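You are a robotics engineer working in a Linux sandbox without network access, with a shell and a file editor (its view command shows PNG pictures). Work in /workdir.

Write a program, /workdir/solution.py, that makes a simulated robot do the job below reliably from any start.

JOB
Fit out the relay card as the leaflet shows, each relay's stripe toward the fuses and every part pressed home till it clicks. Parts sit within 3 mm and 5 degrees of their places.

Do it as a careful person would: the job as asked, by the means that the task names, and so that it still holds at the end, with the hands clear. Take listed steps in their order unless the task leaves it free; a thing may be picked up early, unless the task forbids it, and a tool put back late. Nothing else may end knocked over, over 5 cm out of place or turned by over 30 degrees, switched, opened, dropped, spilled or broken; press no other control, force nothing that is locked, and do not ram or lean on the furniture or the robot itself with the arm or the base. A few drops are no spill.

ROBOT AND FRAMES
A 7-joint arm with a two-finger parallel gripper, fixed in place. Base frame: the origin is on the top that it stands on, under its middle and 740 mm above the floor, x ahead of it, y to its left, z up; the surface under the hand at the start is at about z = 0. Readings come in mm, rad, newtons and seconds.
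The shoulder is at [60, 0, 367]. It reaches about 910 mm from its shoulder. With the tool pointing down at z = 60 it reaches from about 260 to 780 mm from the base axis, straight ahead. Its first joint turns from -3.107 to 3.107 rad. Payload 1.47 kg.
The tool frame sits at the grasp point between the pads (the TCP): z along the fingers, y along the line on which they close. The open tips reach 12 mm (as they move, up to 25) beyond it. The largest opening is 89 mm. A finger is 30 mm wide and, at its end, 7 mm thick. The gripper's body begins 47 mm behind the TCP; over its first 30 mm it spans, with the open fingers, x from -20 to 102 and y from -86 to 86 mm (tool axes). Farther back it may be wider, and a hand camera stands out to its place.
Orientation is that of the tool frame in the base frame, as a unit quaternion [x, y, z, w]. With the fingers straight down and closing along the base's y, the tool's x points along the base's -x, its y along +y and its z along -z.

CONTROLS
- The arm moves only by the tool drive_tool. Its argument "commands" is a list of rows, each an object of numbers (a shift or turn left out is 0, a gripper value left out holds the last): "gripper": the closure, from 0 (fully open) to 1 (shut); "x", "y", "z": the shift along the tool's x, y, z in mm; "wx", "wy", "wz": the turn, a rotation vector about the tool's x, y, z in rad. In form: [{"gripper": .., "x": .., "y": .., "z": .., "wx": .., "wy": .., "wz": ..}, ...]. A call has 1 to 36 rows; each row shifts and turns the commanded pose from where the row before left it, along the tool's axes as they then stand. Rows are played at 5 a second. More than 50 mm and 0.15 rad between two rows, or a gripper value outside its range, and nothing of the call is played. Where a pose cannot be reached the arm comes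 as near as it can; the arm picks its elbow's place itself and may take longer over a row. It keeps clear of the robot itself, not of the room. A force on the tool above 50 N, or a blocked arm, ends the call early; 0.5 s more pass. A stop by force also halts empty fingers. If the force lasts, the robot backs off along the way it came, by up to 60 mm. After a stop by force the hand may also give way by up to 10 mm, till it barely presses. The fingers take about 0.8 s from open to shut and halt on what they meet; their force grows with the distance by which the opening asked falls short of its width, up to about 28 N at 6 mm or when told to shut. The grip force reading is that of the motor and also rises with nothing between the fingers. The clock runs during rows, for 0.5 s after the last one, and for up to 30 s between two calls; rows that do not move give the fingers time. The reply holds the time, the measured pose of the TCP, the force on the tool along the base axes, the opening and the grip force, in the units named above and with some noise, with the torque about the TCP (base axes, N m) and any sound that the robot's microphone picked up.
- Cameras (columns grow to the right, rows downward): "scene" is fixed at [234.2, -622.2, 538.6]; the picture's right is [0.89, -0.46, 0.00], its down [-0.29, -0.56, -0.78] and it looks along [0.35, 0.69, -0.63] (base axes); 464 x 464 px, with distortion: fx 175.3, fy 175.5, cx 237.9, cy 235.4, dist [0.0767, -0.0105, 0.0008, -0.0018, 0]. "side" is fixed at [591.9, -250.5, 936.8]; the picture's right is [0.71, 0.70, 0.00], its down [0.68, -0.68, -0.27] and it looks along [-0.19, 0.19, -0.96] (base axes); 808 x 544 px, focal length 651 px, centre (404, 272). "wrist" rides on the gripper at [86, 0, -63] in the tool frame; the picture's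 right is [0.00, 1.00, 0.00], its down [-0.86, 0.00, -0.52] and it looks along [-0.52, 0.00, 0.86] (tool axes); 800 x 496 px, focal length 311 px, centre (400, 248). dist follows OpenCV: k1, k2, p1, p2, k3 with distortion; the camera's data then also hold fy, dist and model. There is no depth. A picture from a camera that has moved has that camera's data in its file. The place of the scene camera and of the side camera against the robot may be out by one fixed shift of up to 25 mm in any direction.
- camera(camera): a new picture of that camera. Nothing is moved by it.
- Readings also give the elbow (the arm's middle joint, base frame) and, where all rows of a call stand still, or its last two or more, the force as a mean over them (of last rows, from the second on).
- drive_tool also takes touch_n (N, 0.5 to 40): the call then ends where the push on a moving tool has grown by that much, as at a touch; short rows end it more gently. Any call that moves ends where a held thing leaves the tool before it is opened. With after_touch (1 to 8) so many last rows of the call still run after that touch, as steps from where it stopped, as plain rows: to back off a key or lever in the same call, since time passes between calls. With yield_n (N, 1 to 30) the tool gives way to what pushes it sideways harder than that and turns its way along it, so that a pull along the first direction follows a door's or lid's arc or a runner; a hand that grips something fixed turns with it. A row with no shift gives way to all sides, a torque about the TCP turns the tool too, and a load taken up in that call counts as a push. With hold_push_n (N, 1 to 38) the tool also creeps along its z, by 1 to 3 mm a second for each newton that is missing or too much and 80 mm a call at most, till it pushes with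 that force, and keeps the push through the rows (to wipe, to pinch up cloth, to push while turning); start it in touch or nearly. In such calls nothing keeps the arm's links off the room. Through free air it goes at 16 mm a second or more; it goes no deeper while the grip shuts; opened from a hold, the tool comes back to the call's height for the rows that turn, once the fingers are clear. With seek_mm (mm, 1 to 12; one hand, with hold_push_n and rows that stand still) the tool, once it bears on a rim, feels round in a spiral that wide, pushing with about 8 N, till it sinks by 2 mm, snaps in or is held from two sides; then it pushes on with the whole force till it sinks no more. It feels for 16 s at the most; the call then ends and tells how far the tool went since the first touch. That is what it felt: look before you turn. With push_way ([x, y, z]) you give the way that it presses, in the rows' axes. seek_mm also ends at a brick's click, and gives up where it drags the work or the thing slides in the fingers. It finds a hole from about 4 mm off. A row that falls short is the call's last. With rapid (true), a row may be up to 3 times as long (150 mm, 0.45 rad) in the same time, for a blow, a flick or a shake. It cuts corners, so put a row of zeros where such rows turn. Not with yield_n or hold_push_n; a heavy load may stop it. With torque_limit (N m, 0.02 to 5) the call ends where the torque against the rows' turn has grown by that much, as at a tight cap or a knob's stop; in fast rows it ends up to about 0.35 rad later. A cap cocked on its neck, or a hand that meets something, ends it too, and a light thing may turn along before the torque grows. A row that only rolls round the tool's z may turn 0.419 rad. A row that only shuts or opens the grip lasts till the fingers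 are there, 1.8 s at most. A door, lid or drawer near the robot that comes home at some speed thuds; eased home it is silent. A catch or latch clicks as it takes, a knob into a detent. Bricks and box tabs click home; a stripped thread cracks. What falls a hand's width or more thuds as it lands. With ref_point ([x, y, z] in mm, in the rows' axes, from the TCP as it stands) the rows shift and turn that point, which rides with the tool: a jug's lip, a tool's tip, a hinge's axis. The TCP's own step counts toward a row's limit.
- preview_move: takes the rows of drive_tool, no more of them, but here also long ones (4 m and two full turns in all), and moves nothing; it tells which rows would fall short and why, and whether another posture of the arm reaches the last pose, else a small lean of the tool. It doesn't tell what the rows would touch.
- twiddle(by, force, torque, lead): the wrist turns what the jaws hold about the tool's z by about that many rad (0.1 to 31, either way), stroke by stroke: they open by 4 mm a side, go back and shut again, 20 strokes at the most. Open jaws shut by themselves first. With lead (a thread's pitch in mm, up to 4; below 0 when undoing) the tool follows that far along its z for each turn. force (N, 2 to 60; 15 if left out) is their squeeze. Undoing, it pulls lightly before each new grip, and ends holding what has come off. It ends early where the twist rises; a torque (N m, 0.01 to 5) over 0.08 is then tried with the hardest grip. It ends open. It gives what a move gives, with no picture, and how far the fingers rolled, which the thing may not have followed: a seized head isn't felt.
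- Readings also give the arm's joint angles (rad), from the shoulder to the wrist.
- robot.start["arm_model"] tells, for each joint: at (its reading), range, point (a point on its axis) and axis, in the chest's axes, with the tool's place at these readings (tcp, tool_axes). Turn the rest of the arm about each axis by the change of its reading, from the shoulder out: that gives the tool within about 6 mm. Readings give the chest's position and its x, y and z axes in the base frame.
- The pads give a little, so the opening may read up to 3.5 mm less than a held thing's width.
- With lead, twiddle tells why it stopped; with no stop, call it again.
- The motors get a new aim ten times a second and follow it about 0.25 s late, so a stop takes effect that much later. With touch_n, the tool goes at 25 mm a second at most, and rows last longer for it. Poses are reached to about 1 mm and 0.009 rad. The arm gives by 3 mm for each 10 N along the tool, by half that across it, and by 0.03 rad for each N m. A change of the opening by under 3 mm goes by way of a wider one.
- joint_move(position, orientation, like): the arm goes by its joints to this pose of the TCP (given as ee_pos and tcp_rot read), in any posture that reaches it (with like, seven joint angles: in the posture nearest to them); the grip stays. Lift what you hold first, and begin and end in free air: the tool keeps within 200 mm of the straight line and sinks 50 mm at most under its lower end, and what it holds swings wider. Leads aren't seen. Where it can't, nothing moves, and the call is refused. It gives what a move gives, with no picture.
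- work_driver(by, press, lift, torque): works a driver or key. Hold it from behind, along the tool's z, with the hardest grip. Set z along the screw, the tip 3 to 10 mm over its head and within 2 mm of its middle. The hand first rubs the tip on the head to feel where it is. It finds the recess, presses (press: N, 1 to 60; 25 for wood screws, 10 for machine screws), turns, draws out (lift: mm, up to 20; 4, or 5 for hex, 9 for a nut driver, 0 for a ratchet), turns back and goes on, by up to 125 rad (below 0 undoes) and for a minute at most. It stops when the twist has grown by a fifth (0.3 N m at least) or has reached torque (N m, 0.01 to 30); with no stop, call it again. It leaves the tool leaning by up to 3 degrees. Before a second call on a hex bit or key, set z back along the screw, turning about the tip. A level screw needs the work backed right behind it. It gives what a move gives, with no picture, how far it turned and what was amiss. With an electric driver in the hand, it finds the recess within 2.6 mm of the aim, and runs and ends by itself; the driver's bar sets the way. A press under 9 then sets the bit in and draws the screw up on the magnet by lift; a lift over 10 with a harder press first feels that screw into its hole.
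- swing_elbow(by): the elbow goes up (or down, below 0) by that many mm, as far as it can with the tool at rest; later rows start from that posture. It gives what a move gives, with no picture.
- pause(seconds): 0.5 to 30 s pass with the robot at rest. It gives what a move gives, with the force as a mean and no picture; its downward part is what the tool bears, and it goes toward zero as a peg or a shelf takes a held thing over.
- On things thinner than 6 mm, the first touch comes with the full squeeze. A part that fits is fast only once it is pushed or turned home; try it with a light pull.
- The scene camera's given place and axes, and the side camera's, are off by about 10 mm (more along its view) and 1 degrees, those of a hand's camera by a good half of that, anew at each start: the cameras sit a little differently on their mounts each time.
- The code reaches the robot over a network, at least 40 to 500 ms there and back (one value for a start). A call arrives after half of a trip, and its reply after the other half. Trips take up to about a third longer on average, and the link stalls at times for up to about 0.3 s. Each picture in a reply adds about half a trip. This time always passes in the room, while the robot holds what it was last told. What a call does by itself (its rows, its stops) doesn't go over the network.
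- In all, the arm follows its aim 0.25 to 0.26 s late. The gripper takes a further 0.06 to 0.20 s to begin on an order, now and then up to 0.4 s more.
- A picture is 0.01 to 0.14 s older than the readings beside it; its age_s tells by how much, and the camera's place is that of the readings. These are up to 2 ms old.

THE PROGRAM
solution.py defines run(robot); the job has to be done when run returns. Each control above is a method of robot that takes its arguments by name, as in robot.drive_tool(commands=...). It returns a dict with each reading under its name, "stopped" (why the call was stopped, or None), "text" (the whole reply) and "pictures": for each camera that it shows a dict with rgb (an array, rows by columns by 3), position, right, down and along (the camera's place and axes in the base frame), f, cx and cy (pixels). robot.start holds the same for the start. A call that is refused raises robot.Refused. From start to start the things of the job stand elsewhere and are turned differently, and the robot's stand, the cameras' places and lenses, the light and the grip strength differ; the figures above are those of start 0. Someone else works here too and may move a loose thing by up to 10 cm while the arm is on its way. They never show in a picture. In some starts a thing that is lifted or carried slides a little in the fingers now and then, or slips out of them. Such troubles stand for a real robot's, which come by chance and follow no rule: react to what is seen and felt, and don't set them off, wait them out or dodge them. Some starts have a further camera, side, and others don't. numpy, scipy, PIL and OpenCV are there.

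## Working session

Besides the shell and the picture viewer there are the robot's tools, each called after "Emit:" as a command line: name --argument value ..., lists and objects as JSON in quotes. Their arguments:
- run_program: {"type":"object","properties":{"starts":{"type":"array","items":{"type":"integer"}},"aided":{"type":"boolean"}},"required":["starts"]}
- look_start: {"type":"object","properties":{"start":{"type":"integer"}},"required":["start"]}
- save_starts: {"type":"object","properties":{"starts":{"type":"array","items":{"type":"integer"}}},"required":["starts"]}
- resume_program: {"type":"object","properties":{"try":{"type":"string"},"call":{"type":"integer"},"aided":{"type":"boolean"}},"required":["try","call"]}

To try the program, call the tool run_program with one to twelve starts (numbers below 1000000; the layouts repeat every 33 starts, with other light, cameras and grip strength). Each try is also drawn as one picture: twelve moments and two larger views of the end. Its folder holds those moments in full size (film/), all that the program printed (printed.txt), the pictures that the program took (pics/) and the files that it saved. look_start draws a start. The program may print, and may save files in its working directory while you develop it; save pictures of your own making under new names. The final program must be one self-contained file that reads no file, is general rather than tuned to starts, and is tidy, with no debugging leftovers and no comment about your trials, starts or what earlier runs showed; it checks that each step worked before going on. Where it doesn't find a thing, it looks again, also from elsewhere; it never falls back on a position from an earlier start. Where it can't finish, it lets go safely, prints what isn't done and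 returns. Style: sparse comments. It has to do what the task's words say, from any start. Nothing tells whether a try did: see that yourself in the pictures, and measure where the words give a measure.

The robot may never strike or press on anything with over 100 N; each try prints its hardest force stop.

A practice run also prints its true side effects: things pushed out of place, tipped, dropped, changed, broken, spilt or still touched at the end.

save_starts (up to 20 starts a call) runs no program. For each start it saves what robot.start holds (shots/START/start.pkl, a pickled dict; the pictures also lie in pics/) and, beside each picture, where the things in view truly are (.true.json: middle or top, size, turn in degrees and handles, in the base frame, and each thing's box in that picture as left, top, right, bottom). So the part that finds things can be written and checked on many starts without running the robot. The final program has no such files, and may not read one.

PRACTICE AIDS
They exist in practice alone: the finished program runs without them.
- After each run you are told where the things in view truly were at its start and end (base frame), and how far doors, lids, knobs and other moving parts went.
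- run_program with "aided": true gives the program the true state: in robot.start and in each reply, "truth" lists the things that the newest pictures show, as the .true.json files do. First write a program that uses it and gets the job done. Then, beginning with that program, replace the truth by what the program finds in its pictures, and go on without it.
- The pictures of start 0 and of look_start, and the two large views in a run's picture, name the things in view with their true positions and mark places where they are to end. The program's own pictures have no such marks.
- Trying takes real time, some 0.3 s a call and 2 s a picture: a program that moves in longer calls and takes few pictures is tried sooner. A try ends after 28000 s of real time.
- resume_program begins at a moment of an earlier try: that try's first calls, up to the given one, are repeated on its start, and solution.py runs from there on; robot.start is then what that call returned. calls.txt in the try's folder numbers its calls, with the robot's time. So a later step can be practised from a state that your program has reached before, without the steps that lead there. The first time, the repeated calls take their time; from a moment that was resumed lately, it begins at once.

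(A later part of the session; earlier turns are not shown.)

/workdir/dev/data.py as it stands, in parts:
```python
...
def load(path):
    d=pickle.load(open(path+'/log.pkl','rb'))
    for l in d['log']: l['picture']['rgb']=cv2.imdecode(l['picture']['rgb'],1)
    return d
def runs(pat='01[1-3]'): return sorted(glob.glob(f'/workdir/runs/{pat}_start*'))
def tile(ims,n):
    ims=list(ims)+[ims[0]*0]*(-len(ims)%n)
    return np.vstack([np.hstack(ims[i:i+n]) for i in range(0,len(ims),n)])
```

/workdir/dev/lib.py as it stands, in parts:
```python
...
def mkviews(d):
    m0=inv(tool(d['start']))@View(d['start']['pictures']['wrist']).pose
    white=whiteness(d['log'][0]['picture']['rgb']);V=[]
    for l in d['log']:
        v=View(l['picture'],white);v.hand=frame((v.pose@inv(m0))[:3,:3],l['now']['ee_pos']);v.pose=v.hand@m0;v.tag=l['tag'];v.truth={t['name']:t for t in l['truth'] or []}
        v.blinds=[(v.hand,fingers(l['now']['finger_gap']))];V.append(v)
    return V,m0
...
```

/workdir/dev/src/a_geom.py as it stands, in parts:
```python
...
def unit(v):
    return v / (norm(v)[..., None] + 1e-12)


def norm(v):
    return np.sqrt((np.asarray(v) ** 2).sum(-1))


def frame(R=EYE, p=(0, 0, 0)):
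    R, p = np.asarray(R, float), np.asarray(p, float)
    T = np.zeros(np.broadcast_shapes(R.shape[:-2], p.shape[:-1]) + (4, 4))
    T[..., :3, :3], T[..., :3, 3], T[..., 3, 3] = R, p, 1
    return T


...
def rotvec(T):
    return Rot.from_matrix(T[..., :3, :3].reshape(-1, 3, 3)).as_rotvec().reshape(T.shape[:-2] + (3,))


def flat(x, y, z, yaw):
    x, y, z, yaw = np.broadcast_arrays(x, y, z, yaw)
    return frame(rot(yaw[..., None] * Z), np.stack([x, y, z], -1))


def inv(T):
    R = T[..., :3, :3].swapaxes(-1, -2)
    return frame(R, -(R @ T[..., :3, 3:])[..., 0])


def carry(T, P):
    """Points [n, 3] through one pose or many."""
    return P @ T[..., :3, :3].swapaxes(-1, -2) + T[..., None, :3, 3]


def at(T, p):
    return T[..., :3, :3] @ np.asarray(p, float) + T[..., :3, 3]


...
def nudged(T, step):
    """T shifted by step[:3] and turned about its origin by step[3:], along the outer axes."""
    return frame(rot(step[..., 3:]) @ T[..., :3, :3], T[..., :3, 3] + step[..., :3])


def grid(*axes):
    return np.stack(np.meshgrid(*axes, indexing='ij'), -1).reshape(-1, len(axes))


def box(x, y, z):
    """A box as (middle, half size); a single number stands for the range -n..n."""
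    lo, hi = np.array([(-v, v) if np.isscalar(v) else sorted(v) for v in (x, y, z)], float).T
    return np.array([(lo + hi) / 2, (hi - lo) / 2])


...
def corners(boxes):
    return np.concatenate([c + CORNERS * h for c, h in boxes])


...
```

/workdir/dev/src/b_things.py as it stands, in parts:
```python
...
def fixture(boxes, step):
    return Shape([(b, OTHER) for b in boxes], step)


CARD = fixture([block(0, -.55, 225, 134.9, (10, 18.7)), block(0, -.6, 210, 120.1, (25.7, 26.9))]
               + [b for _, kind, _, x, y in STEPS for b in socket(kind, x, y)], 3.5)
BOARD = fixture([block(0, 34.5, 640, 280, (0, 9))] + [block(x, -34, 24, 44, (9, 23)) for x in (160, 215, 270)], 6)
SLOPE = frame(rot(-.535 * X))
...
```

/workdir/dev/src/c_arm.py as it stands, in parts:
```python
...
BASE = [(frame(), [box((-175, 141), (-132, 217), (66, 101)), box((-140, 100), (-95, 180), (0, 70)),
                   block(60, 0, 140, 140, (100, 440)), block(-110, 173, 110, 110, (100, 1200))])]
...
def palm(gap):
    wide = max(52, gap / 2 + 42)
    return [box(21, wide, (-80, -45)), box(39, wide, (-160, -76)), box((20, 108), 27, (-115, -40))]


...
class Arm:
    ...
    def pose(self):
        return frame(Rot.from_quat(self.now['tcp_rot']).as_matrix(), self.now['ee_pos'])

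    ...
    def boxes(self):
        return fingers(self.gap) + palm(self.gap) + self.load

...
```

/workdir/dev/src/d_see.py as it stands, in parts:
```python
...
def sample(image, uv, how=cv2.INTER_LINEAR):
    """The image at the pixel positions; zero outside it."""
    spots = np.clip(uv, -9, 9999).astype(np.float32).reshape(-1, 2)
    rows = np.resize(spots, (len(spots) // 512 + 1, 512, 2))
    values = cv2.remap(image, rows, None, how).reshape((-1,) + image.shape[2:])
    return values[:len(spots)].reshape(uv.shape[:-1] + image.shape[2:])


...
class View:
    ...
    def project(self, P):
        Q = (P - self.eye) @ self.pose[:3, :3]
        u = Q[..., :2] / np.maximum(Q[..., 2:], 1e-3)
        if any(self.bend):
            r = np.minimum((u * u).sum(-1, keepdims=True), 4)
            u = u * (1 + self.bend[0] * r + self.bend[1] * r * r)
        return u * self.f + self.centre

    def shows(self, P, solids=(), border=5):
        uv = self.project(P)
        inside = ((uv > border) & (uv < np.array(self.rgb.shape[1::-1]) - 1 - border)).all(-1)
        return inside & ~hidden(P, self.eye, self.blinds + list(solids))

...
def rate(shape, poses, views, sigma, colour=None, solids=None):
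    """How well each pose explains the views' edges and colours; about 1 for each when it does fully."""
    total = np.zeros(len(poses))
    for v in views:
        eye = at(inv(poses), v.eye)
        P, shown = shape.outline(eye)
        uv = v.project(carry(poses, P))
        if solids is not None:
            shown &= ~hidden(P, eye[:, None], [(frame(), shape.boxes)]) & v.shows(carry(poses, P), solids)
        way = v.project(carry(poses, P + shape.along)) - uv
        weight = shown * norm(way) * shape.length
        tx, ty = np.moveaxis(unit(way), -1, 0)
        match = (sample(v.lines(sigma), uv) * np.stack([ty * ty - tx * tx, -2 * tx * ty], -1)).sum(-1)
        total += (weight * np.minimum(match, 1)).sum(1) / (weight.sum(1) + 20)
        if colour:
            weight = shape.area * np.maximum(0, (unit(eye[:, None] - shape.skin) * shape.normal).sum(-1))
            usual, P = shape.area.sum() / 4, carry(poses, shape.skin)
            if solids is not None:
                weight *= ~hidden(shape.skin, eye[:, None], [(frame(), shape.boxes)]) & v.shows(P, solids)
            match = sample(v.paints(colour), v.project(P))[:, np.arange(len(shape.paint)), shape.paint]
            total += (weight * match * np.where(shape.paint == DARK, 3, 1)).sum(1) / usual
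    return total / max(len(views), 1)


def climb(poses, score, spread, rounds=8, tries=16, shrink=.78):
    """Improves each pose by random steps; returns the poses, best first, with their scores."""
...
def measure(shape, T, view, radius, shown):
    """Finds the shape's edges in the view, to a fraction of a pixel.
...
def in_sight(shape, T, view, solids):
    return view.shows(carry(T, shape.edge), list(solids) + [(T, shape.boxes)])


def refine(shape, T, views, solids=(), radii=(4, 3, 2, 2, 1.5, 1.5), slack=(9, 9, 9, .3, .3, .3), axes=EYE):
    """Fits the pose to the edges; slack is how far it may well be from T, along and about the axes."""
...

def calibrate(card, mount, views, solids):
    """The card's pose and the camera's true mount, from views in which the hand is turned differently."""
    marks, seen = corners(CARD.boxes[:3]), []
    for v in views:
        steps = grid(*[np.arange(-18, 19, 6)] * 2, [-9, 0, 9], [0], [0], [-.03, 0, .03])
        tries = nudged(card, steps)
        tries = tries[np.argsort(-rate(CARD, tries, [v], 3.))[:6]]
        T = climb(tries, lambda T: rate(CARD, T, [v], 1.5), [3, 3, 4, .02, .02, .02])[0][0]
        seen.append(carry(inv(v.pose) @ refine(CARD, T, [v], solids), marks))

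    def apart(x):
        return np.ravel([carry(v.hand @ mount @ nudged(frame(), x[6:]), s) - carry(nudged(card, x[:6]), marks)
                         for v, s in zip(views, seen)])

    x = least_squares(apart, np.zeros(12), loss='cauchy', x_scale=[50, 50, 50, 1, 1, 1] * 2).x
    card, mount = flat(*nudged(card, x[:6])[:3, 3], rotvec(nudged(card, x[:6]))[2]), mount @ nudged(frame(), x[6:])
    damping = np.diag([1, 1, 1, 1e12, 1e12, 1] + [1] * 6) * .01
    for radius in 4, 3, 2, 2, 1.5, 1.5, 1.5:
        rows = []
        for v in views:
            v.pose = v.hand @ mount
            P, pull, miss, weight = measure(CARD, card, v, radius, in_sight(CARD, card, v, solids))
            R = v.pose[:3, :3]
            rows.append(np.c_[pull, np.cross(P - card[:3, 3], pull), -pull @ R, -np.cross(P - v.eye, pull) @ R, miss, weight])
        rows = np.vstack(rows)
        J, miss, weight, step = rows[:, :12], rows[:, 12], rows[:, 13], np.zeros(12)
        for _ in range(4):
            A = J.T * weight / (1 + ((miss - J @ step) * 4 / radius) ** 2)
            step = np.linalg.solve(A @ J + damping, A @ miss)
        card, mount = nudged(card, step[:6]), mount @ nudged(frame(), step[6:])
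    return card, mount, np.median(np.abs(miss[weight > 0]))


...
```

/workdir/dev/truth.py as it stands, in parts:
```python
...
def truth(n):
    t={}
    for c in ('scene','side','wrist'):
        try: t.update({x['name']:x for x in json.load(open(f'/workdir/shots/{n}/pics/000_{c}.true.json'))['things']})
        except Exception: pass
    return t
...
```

```bash
cd /workdir/dev; for f in lib.py data.py fake.py t_cal.py layouts.py truth.py t_spot.py; do echo "#### $f"; cat $f; done; ls ../runs
```

```text
#### lib.py
import os,sys,time
os.environ['OMP_NUM_THREADS']='1'
for f in ('a_geom','b_things','c_arm','d_see'): exec(compile(open(f'/workdir/dev/src/{f}.py').read(),f,'exec'))
from data import *
cv2.setNumThreads(1)
np.set_printoptions(precision=2,suppress=True,linewidth=200)
def tool(now): return frame(Rot.from_quat(now['tcp_rot']).as_matrix(),now['ee_pos'])
def mkviews(d):
    m0=inv(tool(d['start']))@View(d['start']['pictures']['wrist']).pose
    white=whiteness(d['log'][0]['picture']['rgb']);V=[]
    for l in d['log']:
        v=View(l['picture'],white);v.hand=frame((v.pose@inv(m0))[:3,:3],l['now']['ee_pos']);v.pose=v.hand@m0;v.tag=l['tag'];v.truth={t['name']:t for t in l['truth'] or []}
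        v.blinds=[(v.hand,fingers(l['now']['finger_gap']))];V.append(v)
    return V,m0
def draw(v,items,centre=None,half=70,z=2,gamma=.8):
    im=(255*np.clip(v.rgb[...,::-1]/255,0,1)**gamma).astype(np.uint8)
    o=np.zeros(2)
    if centre is not None:
        o=np.round(v.project(np.asarray(centre,float))-half);im=cv2.warpAffine(im,np.float32([[1,0,-o[0]],[0,1,-o[1]]]),(2*half,2*half))
    im=cv2.resize(im,None,fx=z,fy=z,interpolation=cv2.INTER_CUBIC)
    for shape,T in items:
        P,sh=shape.outline(at(inv(T),v.eye));sh&=in_sight(shape,T,v,[])
        for p in ((v.project(carry(T,P[sh]))-o+.5)*z-.5).round().astype(int):
            if 0<=p[0]<im.shape[1] and 0<=p[1]<im.shape[0]: im[p[1],p[0]]=(255,0,255)
    return im
#### data.py
import pickle,glob,cv2,numpy as np
def load(path):
    d=pickle.load(open(path+'/log.pkl','rb'))
    for l in d['log']: l['picture']['rgb']=cv2.imdecode(l['picture']['rgb'],1)
    return d
def runs(pat='01[1-3]'): return sorted(glob.glob(f'/workdir/runs/{pat}_start*'))
def tile(ims,n):
    ims=list(ims)+[ims[0]*0]*(-len(ims)%n)
    return np.vstack([np.hstack(ims[i:i+n]) for i in range(0,len(ims),n)])
#### fake.py
# kinematic stand-in for dry runs
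import sys,time
exec(open('/workdir/solution.py').read())
from truth import *
class Fake:
    class Refused(Exception): pass
    def __init__(s,n):
        s.start=start(n);s.t=truth(n);s.now=dict(s.start);s.kin=Kinematics(s.start);s.T=frame(Rot.from_quat(s.now['tcp_rot']).as_matrix(),s.now['ee_pos']);s.q=np.array(s.now['joint angles'])
    def rep(s):
        s.now=dict(s.now,ee_pos=s.T[:3,3],tcp_rot=Rot.from_matrix(s.T[:3,:3]).as_quat());s.now['joint angles']=s.q;return s.now
    def drive_tool(s,commands,**k):
        for r in commands:
            g=lambda k:r.get(k,0)
            s.T=s.T@frame(rot([g('wx'),g('wy'),g('wz')]),[g('x'),g('y'),g('z')]);s.q=s.kin.follow(s.T[None],s.q[None])[0][0]
        return s.rep()
    def joint_move(s,position,orientation,like):
        s.T=frame(Rot.from_quat(orientation).as_matrix(),position);s.q=np.array(like);print('  jm',s.q.round(2));return s.rep()
    def camera(s,camera): return dict(pictures=dict(wrist=dict(s.start['pictures']['scene'],position=at(s.T,[86,0,-63])) if hasattr(s,'f') else dict(s.start['pictures']['scene'])),truth=list(s.t.values()),f=setattr(s,'f',1))
t=time.time();run(Fake(int(sys.argv[1])));print(time.time()-t)
#### t_cal.py
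exec(open('lib.py').read())
out={}
for r in runs():
    d=load(r);V,m0=mkviews(d);t0=time.time()
    card,s=find_board(V[:1])
    card,mount,mad=calibrate(card,m0,[v for v in V if v.tag=='card'],BASE)
    c=[v.truth['relay card'] for v in V if 'relay card' in v.truth][0]
    off=np.mean([l['picture']['position']-at(v.hand,[86,0,-63]) for l,v in zip(d['log'],V)],0)
    D=inv(m0)@mount
    print(r[-8:],'card err',card[:3,3]-[*c['centre'][:2],0],round((np.degrees(rotvec(card)[2])-c['yaw']+180)%360-180,2),'off',off,'D',D[:3,3],np.degrees(rotvec(D)),'mad %.2f'%mad,'%.1fs'%(time.time()-t0))
    out[r]=card,mount
pickle.dump(out,open('cal.pkl','wb'))
#### layouts.py
from truth import *
import glob,os,re
L={}
for n in sorted(int(d) for d in os.listdir('/workdir/shots')):
    t=truth(n);L.setdefault(n%33,{});[L[n%33].setdefault(k,v) for k,v in t.items()]
for n,t in L.items():
    if 'relay card' not in t and 'relay kit board' in t:
        b=t['relay kit board'];a=np.radians(b['yaw']);t['relay card']=dict(centre=[b['centre'][0]+35*np.sin(a),b['centre'][1]-35*np.cos(a),25],yaw=b['yaw'])
if __name__=='__main__':
  for n,t in sorted(L.items()):
    print(n,len(t),[(k[:5]+k[-2:],int(v['centre'][2]),v['tilt']) for k,v in t.items() if k in('white relay','short terminal block') and (v['centre'][2] not in(22,27) or v['tilt']) or k.endswith(('relay','block')) and v['tilt'] or k.endswith('fuse') and v['tilt']!=90])
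#### truth.py
import json,pickle,numpy as np
def truth(n):
    t={}
    for c in ('scene','side','wrist'):
        try: t.update({x['name']:x for x in json.load(open(f'/workdir/shots/{n}/pics/000_{c}.true.json'))['things']})
        except Exception: pass
    return t
def start(n): return pickle.load(open(f'/workdir/shots/{n}/start.pkl','rb'))
#### t_spot.py
exec(open('lib.py').read())
cal=pickle.load(open('cal.pkl','rb'));ims=[]
for r in runs(*sys.argv[1:2]):
    d=load(r);V,m0=mkviews(d);card,mount=cal[r];V=V[:12]
    for v in V: v.pose=v.hand@mount
    tr={}
    for v in V: tr.update(v.truth)
    t0=time.time();vs=[v for v in V if v.tag!='card']
    L,s=find_leaflet(card,vs);l=inv(card)@L@inv(SLOPE);t=tr['relay card leaflet']
    print(r[-4:],'leaflet %.2f'%s,l[:3,3],rotvec(l)[2].round(3),'true',at(inv(card),t['centre']),'%.1fs'%(time.time()-t0))
    ims+=[draw(v,[(LEAFLET,L),(BOARD,card)],z=1) for v in vs[:3:2]]
    solids=BASE+[(card,CARD.boxes[:2]+BOARD.boxes[1:]),(L,[box(212,(-2,200),(0,305))])]
    g=grid([6,16,28,40],np.arange(-520,521,4.),np.arange(-300,331,4.))[:,[1,2,0]];places=carry(card,g).reshape(4,261,158,3)
    known=[];ground=[(card,[box(2000,2000,(-50,0))]+CARD.boxes+BOARD.boxes)]
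    for name,kind,colour,*_ in sorted(STEPS,key=lambda s:(s[2] not in HUES,s[2]=='grey')):
        t0=time.time();out=[];fits=[]
        for p in spot(colour,vs,places,solids+known,3 if colour not in HUES else 2 if colour=='green' else 1):
            use=sorted([v for v in V if v.shows(p[None],BASE,25)[0]],key=lambda v:norm(v.eye-p))[:3]
            T,s,s2=search(kind,colour,p,use,ground+solids[-1:]+known,4) if use else (frame(),0,0)
            fits.append((s,T));out.append('e%.2f '%rate(kind.shape,T[None],use,1.,None,ground)[0]+'d%.0f>%.1f s%.2f'%(norm(p-tr[name]['centre']),norm(at(T,-kind.legs/2*Z)-tr[name]['centre']),s))
        print('  ',name[:12].ljust(12),' | '.join(out),'%.1fs'%(time.time()-t0))
        if fits: known.append((max(fits,key=lambda f:f[0])[1],kind.boxes))
        for v in V: v.maps.pop(colour,0)
cv2.imwrite('a.jpg',tile(ims,2))
002_start1
004_start0
005_start0
007_start0
008_start0
009_start0
010_start21
010_start27
010_start30
010_start4
011_start36
011_start37
011_start52
012_start67
012_start71
012_start74
012_start76
012_start81
012_start82
012_start83
012_start88
012_start94
012_start96
```

View /workdir/start0/pics/000_side.png

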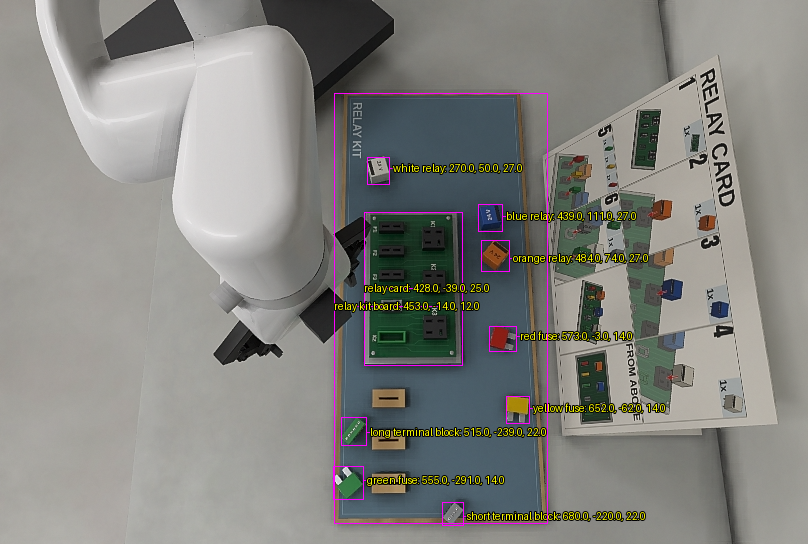

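```bash
cd /workdir/dev; cat > t_leaf.py <<'E'
exec(open('lib.py').read())
cal=pickle.load(open('cal.pkl','rb'));ims=[]
for r in runs()[:12]:
    d=load(r);V,m0=mkviews(d);card,mount=cal[r];V=V[:12]
    for v in V: v.pose=v.hand@mount
    tr={}
    for v in V: tr.update(v.truth)
    x=at(inv(card),tr['relay card leaflet']['centre'])[0]
    L=card@flat(x,203,0,0)@SLOPE
    g=grid(np.arange(303,0,-1.),[0],np.arange(-210,210.))[:,[2,1,0]];P=carry(L,g)
    v=max(V,key=lambda v:v.shows(P[::50]).mean()*abs(unit(v.eye-P.mean(0))@L[:3,1])/norm(v.eye-P.mean(0)))
    ims.append(np.clip(sample(v.rgb,v.project(P)).reshape(303,420,3)[...,::-1],0,255).astype(np.uint8))
cv2.imwrite('a.jpg',tile(ims,4))
E
python3 t_leaf.py; python3 -c "
from truth import *
import pprint
pprint.pprint(truth(3))" | head -60
```

```text
{'blue relay': {'box': [728, 121, 800, 165],
                'centre': [388.0, -3.0, 27.0],
                'foot_top_z': [9.0, 45.0],
                'name': 'blue relay',
                'size': [28.0, 28.0, 36.0],
                'tilt': 0,
                'yaw': 12.0},
 'green fuse': {'centre': [147.0, -485.0, 14.0],
                'foot_top_z': [9.0, 18.0],
                'name': 'green fuse',
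                'size': [9.0, 29.0, 33.0],
                'tilt': 90,
                'yaw': 42.0},
 'long terminal block': {'centre': [231.0, -414.0, 22.0],
                         'foot_top_z': [9.0, 35.0],
                         'name': 'long terminal block',
                         'size': [15.0, 34.0, 26.0],
                         'tilt': 0,
                         'yaw': -88.0},
 'orange relay': {'box': [604, 152, 660, 196],
                  'centre': [420.0, -98.0, 14.0],
                  'foot_top_z': [0.0, 28.0],
                  'name': 'orange relay',
                  'size': [28.0, 28.0, 36.0],
                  'tilt': 90,
                  'yaw': -155.0},
 'red fuse': {'centre': [93.0, -457.0, 5.0],
              'foot_top_z': [0.0, 9.0],
              'name': 'red fuse',
              'size': [9.0, 29.0, 33.0],
              'tilt': 90,
              'yaw': 128.0},
 'relay card': {'box': [312, 0, 613, 10],
                'centre': [225.0, -280.0, 25.0],
                'foot_top_z': [9.0, 41.0],
                'name': 'relay card',
                'size': [226.0, 136.0, 32.0],
                'tilt': 0,
                'yaw': -90.0},
 'relay card leaflet': {'box': [72, 181, 743, 496],
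                        'centre': [530.0, -323.0, 133.0],
                        'foot_top_z': [0.0, 265.0],
                        'name': 'relay card leaflet',
                        'size': [420.0, 193.0, 265.0],
                        'tilt': 0,
                        'yaw': -90.0},
 'relay kit board': {'box': [49, 0, 800, 149],
                     'centre': [260.0, -280.0, 12.0],
                     'foot_top_z': [0.0, 23.0],
                     'name': 'relay kit board',
                     'size': [640.0, 280.0, 23.0],
                     'tilt': 0,
                     'yaw': -90.0},
 'short terminal block': {'centre': [273.0, -687.0, 13.0],
                          'foot_top_z': [0.0, 26.0],
                          'name': 'short terminal block',
                          'size': [15.0, 24.0, 26.0],
                          'tilt': 0,
                          'yaw': -10.0},
 'white relay': {'box': [208, 2, 266, 62],
```

View /workdir/dev/a.jpg

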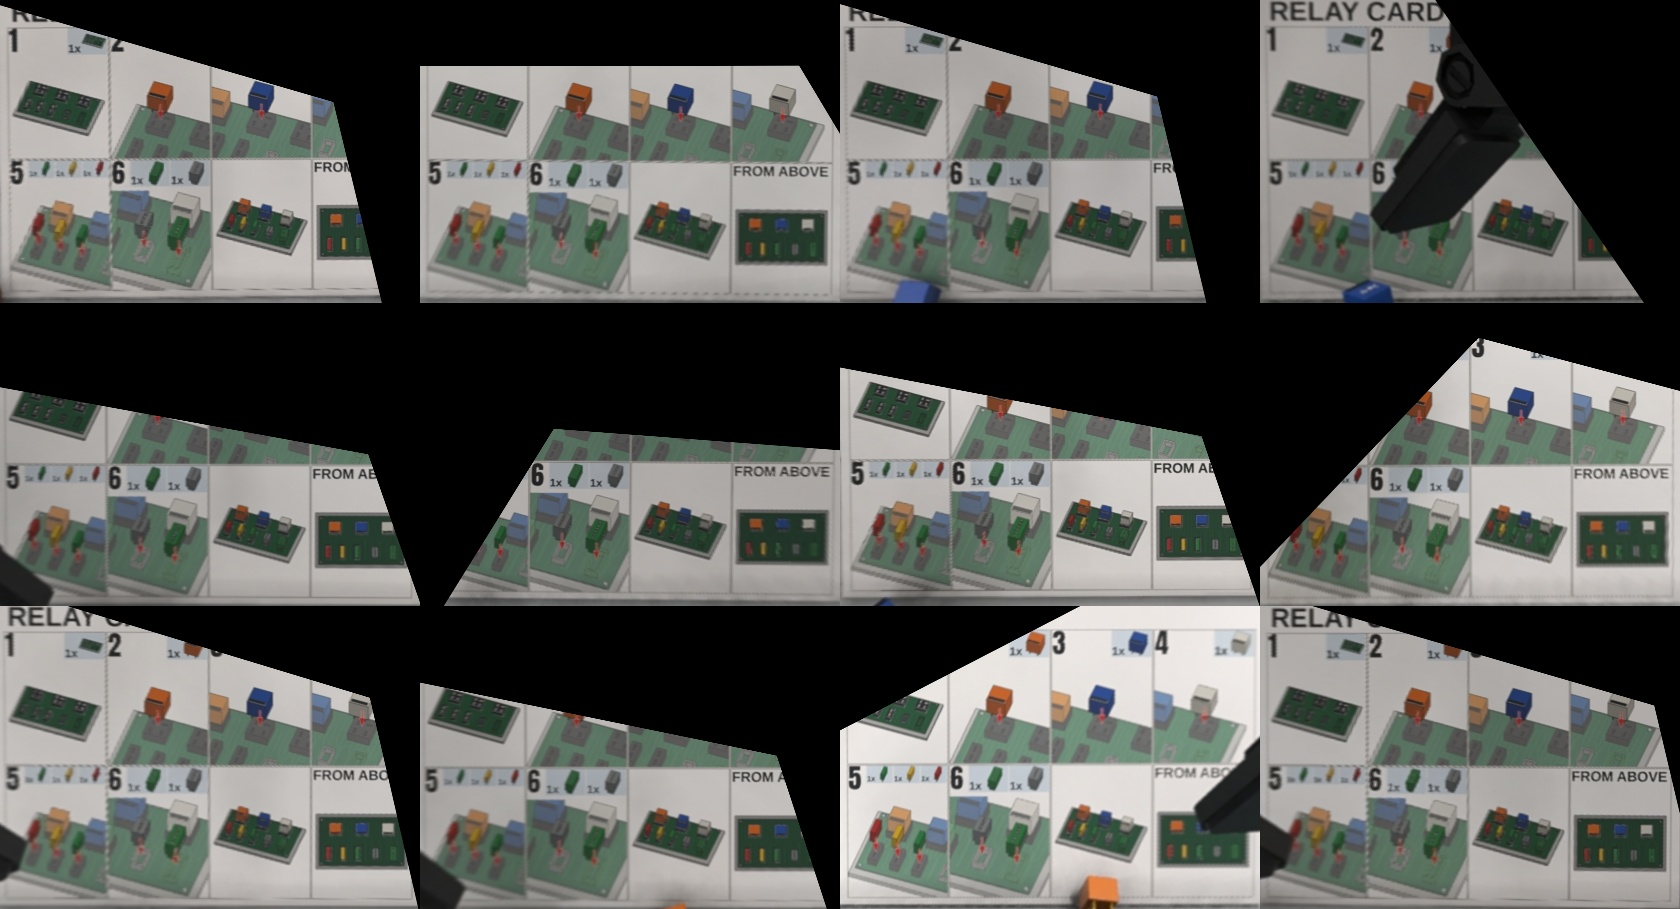

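```bash
cd /workdir/dev; python3 - <<'E'
import re
s=open('src/d_see.py').read()
a=s.index('def calibrate(');b=s.index("    damping = np.diag")
s=s[:a]+'''def sight(card, view, solids):
    """The card's pose as one view has it, sought widely around the given one."""
    steps = grid(*[np.arange(-24, 25, 6)] * 2, np.arange(-36, 37, 12), [-.035, 0, .035])
    tries = nudged(card, np.c_[steps[:, :3] @ view.pose[:3, :3].T, steps[:, 3:] * Z])
    tries = tries[np.argsort(-rate(ROUGH_CARD, tries, [view], 3.))[:12]]
    tries = climb(tries, lambda T: rate(ROUGH_CARD, T, [view], 2.), [3, 3, 5, .02, .02, .02], 6)[0][:4]
    tries = np.array([refine(CARD, T, [view], solids) for T in tries])
    return tries[rate(CARD, tries, [view], 1.).argmax()]


def calibrate(card, mount, views, solids):
    """The card's pose and the camera's true mount, from views in which the hand is turned differently."""
    marks = corners(CARD.boxes[:3])
    seen = [carry(inv(v.pose) @ sight(card, v, solids), marks) for v in views]

    def apart(x):
        return np.ravel([carry(v.hand @ mount @ nudged(frame(), x[6:]), s) - carry(nudged(card, x[:6]), marks)
                         for v, s in zip(views, seen)])

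    x = np.zeros(12)
    for loss in 'soft_l1', 'cauchy':
        x = least_squares(apart, x, loss=loss, x_scale=[50, 50, 50, 1, 1, 1] * 2).x
    card, mount = flat(*nudged(card, x[:6])[:3, 3], rotvec(nudged(card, x[:6]))[2]), mount @ nudged(frame(), x[6:])
'''+s[b:]
s=s.replace('''    return card, mount, np.median(np.abs(miss[weight > 0]))
''','''    for v in views:
        v.pose = v.hand @ mount
    return card, mount


def agreement(shape, T, view, solids):
    """The share of the shape's edges in sight that the view shows just where they should be."""
    _, _, miss, weight = measure(shape, T, view, 3, in_sight(shape, T, view, solids))
    return ((np.abs(miss) < .7) * weight).sum() / (weight.sum() + 10)
''')
open('src/d_see.py','w').write(s)
s=open('src/b_things.py').read()
s=s.replace("BOARD = fixture","ROUGH_CARD = fixture(CARD.boxes, 11)\nBOARD = fixture")
open('src/b_things.py','w').write(s)
s=open('src/c_arm.py').read()
s=s.replace("box((20, 108), 27, (-115, -40))","box((20, 103), 27, (-115, -46))")
open('src/c_arm.py','w').write(s)
s=open('t_cal.py').read()
s=s.replace("card,mount,mad=calibrate(card,m0,[v for v in V if v.tag=='card'],BASE)","cv=[v for v in V if v.tag=='card'];card,mount=calibrate(card,m0,cv,BASE);mad=np.array([agreement(CARD,card,v,BASE) for v in cv])").replace("'mad %.2f'%mad","mad").replace("'off',off,","")
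open('t_cal.py','w').write(s)
E
python3 t_cal.py
```

```text
_start36 card err [ 0.39 -0.07 -0.08] -0.1 D [-3.72 -1.7   1.37] [-0.28  0.08  0.19] [0.8  0.7  0.89 0.75 0.74] 11.5s
_start37 card err [ 0.36 -0.29 -0.23] -0.04 D [-7.11 -5.9   2.82] [ 0.09 -0.12  0.33] [0.82 0.83 0.68 0.68 0.8 ] 11.3s
_start52 card err [0.16 0.77 0.23] -0.04 D [-4.38  5.5   2.48] [0.17 0.12 0.35] [0.91 0.86 0.73 0.69 0.81] 11.1s
_start67 card err [ 0.62  0.05 -0.18] -0.08 D [  2.99  -8.26 -26.6 ] [0.21 0.99 0.42] [0.82 0.85 0.83 0.72 0.77] 11.4s
_start71 card err [0.07 0.64 0.29] -0.0 D [2.47 1.81 4.2 ] [-0.01  0.01 -0.65] [0.89 0.78 0.69 0.73 0.72] 11.1s
_start74 card err [ 0.63 -0.1  -0.66] -0.05 D [ -1.28   4.85 -11.56] [-0.45  0.04  0.48] [0.8  0.8  0.77 0.82 0.72] 11.4s
_start76 card err [-0.05  0.71 -0.23] 0.09 D [-7.29 -2.87 -4.25] [-0.15 -0.11 -0.35] [0.87 0.83 0.68 0.7  0.77] 11.3s
_start81 card err [ 0.84  0.44 -0.05] 0.12 D [-2.03 -0.69  3.29] [-0.02  0.25 -0.31] [0.84 0.8  0.65 0.71 0.82] 11.3s
_start82 card err [-0.13  0.63  0.12] -0.11 D [-3.42  7.03  7.61] [-0.27 -0.65 -0.05] [0.85 0.81 0.71 0.64 0.8 ] 11.1s
_start83 card err [-0.15  0.7   0.09] 0.15 D [-2.85  1.39  8.67] [-0.42 -0.04  0.42] [0.85 0.82 0.71 0.7  0.74] 10.9s
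_start88 card err [-0.11  0.75 -0.26] 0.14 D [ 3.36 -4.18  5.15] [-0.04  0.52 -0.3 ] [0.73 0.75 0.91 0.75 0.66] 11.0s
_start94 card err [ 0.67 -0.18  0.02] 0.06 D [-1.07  5.33  5.47] [ 0.58 -0.4   0.43] [0.8  0.82 0.72 0.71 0.8 ] 10.8s
_start96 card err [0.52 0.83 0.1 ] 0.07 D [ 2.71 -1.69 -4.89] [0.13 0.18 0.21] [0.79 0.78 0.68 0.73 0.76] 10.6s
```

```bash
cd /workdir/dev; cat m5.py | head -90; cut -c1-220 ../runs/009_start0/printed.txt | tail -70
```

```text
exec(open('m4.py').read().split("rows=[]")[0].replace("x=fit(vs","#"). replace("x3.pkl","x4.pkl").replace("x.update(a=-45","#"))
def fuse(g): return D,pose(g['x'],g['y'],g['z'],g['a'])@ex([0,0,0,0,np.pi/2,0]),[(-g['w'],g['w'],-g['l'],g['l'],0,g['h'])]+[(-g['t'],g['t'],k*g['by']-g['bw'],k*g['by']+g['bw'],-g['bh'],0) for k in(-1,1)],[]
rows=[]
for p,a in (([555,-291,14],10),([573,-3,14],-135)):
    vv=near(p,220)
    c=np.array(p[:2])-4.5*np.array([np.cos(np.radians(a)),np.sin(np.radians(a))])
    best=None
    for a in ((10,0,-10,-20) if a==10 else (-135,-150)):
        c=np.array(p[:2])-4.5*np.array([np.cos(np.radians(a)),np.sin(np.radians(a))])
        g=fit(vv,fuse,dict(x=c[0],y=c[1],z=13.5,a=a,w=4.5,l=14.5,h=21,t=.5,by=8,bw=4,bh=12),['x','y','a'],Rs=(10,8,6,5,4),step=2)
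    g=fit(vv,fuse,g,['x','y','z','a','w','l','h','by','bw','bh'],Rs=(4,3,2,1.5,1.5),step=2)
    rows.append(crops((vv*2)[:5],*fuse(g)[1:]))
cv2.imwrite('a.jpg',np.vstack(rows),[1,92])
drive_tool 2.1s [] 72.5 [368.0, -19.4, 63.7] [0.1, 0.0, 1.7] 28.6 None
    dz [ 0.9 -0.2 -1.5] [-0.58, 0.26, 1.3]
drive_tool 1.6s [] 73.7 [368.0, -19.4, 63.8] [2.0, 2.7, -7.6] 28.6 None
    dz [ 0.9 -0.2 -1.4] [0.58, 1.55, -6.57]
drive_tool 2.6s [] 74.9 [367.5, -19.9, 65.4] [1.2, 1.3, -10.2] 28.6 None
    dz [ 0.4 -0.7  0.2] [1.88, 1.77, -9.84]
drive_tool 2.1s [] 76.5 [367.5, -19.8, 65.4] [0.0, 0.4, -0.7] 44.7 None
drive_tool 1.0s [] 77.7 [367.5, -19.9, 158.9] [0.2, -0.1, 0.6] 44.7 None
camera 1.5s ['wrist'] None None None None None
joint_move 2.7s [] 81.4 [680.5, -220.8, 136.3] [0.7, 0.5, 0.0] 44.7 None
   jerr [-0.13 -0.4  -0.3 ] [ 0.   -0.11 -0.04] [-0.31  0.87 -0.05  1.31  0.05  0.96  2.69] [ 0.01 -0.   -0.01  0.    0.01 -0.   -0.  ]
drive_tool 1.3s [] 82.4 [678.8, -220.5, 67.4] [-0.3, -0.4, 1.3] 39.8 None
camera 1.3s ['wrist'] None None None None None
drive_tool 0.8s [] 83.6 [679.0, -220.5, 45.2] [-0.9, -0.1, 0.0] 39.8 None
drive_tool 1.3s [] 84.8 [679.1, -220.6, 45.2] [-0.6, -0.1, 0.9] 24.2 None
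gap 24.2 [-0.6, -0.1, 0.9]
drive_tool 2.3s [] 86.7 [679.7, -219.5, 158.5] [-0.1, 0.8, -0.2] 24.2 None
drive_tool 2.0s [] 88.3 [679.8, -219.5, 158.6] [-1.2, -0.6, -0.4] 24.2 None
camera 1.4s ['wrist'] None None None None None
goal [432.24 -84.39  64.7 ]
joint_move 3.9s [] 91.7 [432.1, -84.7, 144.7] [0.3, 0.1, 0.1] 24.2 None
   jerr [ 0.12  0.32 -0.  ] [-0.09 -0.1  -0.03] [-0.22  0.08 -0.    2.57  0.    0.5   0.56] [-0.03 -0.    0.03 -0.   -0.01  0.    0.  ]
drive_tool 1.5s [] 92.7 [436.1, -84.1, 79.8] [0.4, -0.1, -0.1] 24.2 None
camera 1.8s ['wrist'] None None None None None
drive_tool 1.6s [] 94.1 [435.1, -83.7, 75.5] [0.1, 0.6, 0.4] 24.2 None
    z 11.0 dz [ 2.86  0.69 10.8 ] [-0.23, -0.3, 0.07] [0.02, 0.0, -0.02]
drive_tool 1.9s [] 95.3 [434.2, -83.1, 74.5] [0.1, -0.5, -0.1] 24.2 None
    z 9.5 dz [1.96 1.29 9.8 ] [0.28, -0.22, 0.02] [-0.03, -0.01, 0.0]
drive_tool 2.0s [] 96.5 [433.2, -83.8, 73.2] [0.4, 0.1, 0.8] 24.2 None
    z 8.0 dz [0.96 0.59 8.5 ] [0.25, -0.12, 0.22] [0.02, -0.02, 0.0]
drive_tool 2.0s [] 97.7 [433.2, -83.9, 72.7] [0.1, -0.7, 1.3] 24.2 None
    z 6.5 dz [0.96 0.49 8.  ] [0.03, -0.27, 1.6] [0.02, 0.0, -0.01]
drive_tool 1.7s [] 98.9 [433.1, -83.7, 71.5] [-0.5, 1.2, 3.9] 24.2 None
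    z 5.0 dz [0.86 0.69 6.8 ] [-0.69, 0.28, 3.1] [-0.04, 0.01, -0.01]
drive_tool 2.6s [] 100.1 [433.0, -83.9, 71.1] [-1.9, 0.8, 7.3] 24.2 None
    z 3.5 dz [0.76 0.49 6.4 ] [-1.83, 1.38, 7.05] [0.04, 0.09, -0.02]
drive_tool 2.1s [] 101.3 [433.0, -84.1, 69.9] [-2.6, 1.2, 8.8] 24.2 None
    z 2.0 dz [0.76 0.29 5.2 ] [-2.59, 1.47, 9.31] [0.04, 0.07, 0.01]
drive_tool 2.0s [] 102.5 [433.0, -84.2, 69.4] [-2.1, 2.0, 10.4] 24.2 None
    z 0.5 dz [0.76 0.19 4.7 ] [-3.29, 2.18, 10.65] [0.05, 0.09, 0.01]
drive_tool 2.0s [] 103.8 [433.0, -84.2, 69.1] [-4.0, 2.1, 12.8] 24.2 None
    z -1.0 dz [0.76 0.19 4.4 ] [-3.23, 2.38, 12.66] [0.08, 0.15, 0.0]
   EXTRA {'heard': 'snap'}
drive_tool 2.1s [] 105.0 [433.0, -84.2, 66.2] [-2.5, 2.2, 9.6] 24.2 None
    z -2.5 dz [0.76 0.19 1.5 ] [-2.19, 2.08, 10.31] [0.06, 0.07, 0.0]
drive_tool 2.6s [] 106.2 [432.8, -84.3, 65.0] [-3.6, 1.6, 11.0] 24.2 None
    z -4.0 dz [0.56 0.09 0.3 ] [-2.86, 2.01, 11.15] [0.11, 0.06, 0.0]
drive_tool 2.1s [] 107.4 [432.8, -84.3, 65.0] [-4.3, 2.5, 13.0] 24.2 None
    z -5.5 dz [0.56 0.09 0.3 ] [-4.05, 2.31, 13.86] [0.12, 0.12, 0.01]
drive_tool 1.9s [] 108.6 [432.9, -84.3, 64.9] [-6.0, 3.1, 18.7] 24.2 None
    z -7.0 dz [0.66 0.09 0.2 ] [-5.81, 2.58, 18.69] [0.11, 0.1, 0.0]
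drive_tool 1.9s [] 109.8 [432.9, -84.3, 64.9] [-7.4, 2.6, 21.7] 24.2 None
    z -8.5 dz [0.66 0.09 0.2 ] [-7.52, 1.2, 21.68] [0.12, 0.16, -0.02]
drive_tool 1.9s [] 111.0 [433.0, -84.4, 64.8] [-9.7, 3.0, 27.1] 24.2 None
    z -10.0 dz [ 0.76 -0.01  0.1 ] [-8.71, 2.98, 26.59] [0.14, 0.21, 0.01]
camera 1.7s ['wrist'] None None None None None
pull
drive_tool 2.4s [] 112.4 [433.0, -84.3, 64.8] [-7.8, 1.2, 21.1] 24.2 None
    dz [0.76 0.09 0.1 ] [-7.65, 1.03, 22.03]
drive_tool 1.6s [] 113.6 [433.0, -84.3, 64.8] [-4.2, 0.6, 13.8] 24.2 None
    dz [0.76 0.09 0.1 ] [-4.78, 0.5, 13.83]
drive_tool 1.6s [] 114.8 [433.0, -84.4, 64.9] [-1.5, 2.1, 7.0] 24.2 None
    dz [ 0.76 -0.01  0.2 ] [-2.29, 2.4, 6.4]
drive_tool 1.5s [] 116.0 [432.9, -84.3, 64.9] [-0.2, 0.6, 1.1] 24.2 None
    dz [0.66 0.09 0.2 ] [-0.06, 0.32, 0.89]
drive_tool 1.5s [] 117.2 [432.9, -84.3, 65.0] [1.5, -1.3, -5.6] 24.2 None
    dz [0.66 0.09 0.3 ] [1.26, -0.5, -5.81]
drive_tool 2.8s [] 118.8 [433.0, -84.3, 65.0] [-0.3, 0.1, -0.5] 40.6 None
drive_tool 1.0s [] 120.0 [431.6, -85.2, 160.2] [-0.1, 0.6, -0.3] 40.6 None
camera 1.4s ['wrist'] None None None None None
```

```bash
cd /workdir/dev; df -h /workdir | tail -1; du -sh ../runs; ls ../runs/012_start67 ../runs/012_start67/pics | head -20; head -5 ../runs/012_start67/calls.txt | cut -c1-200; cat t_fit.py; python3 --version
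```

```text
/dev/vda        252G  2.3G   79G   3% /
703M	../runs
../runs/012_start67:
calls.txt
film
film.png
log.pkl
pics
printed.txt
solution.py

../runs/012_start67/pics:
000_scene.json
000_scene.png
000_side.json
000_side.png
000_wrist.json
000_wrist.png
004_wrist.json
004_wrist.png
008_wrist.json
008_wrist.png
1 4.1 s joint_move
2 5.3 s drive_tool
3 5.4 s camera
4 10.0 s joint_move
5 11.2 s drive_tool
exec(open('lib.py').read())
cal=pickle.load(open('cal.pkl','rb'));ims=[];res={}
for r in runs(*sys.argv[1:2]):
    d=load(r);V,m0=mkviews(d);card,mount=cal[r]
    for v in V: v.pose=v.hand@mount
    solids=[(card,CARD.boxes+BOARD.boxes)]
    for name,kind,colour,*_ in STEPS:
        vs=[v for v in V if v.tag==name]
        if not vs: continue
        t=[v.truth[name] for v in V[:V.index(vs[-1])+1] if name in v.truth][-1];t0=time.time()
        T,s,s2=search(kind,colour,np.array(t['centre'])+[1,-2,2],vs,solids)
        c=at(T,-kind.legs/2*Z)
        print(r[-4:],name[:12].ljust(12),'s %.2f %.2f'%(s,s2),'err',c-t['centre'],'tilt %.0f/%d'%(np.degrees(np.arccos(T[2,2])),t['tilt']),'yaw %.1f/%d'%(np.degrees(np.arctan2(T[1,0],T[0,0])),t['yaw']),'%.1fs'%(time.time()-t0))
        res[r,name]=T;ims+=[draw(v,[(kind.shape,T)],T[:3,3],40) for v in vs]
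        for v in vs: v.maps={}
pickle.dump(res,open('fits.pkl','wb'));cv2.imwrite('a.jpg',tile(ims,12))
Python 3.13.15
```

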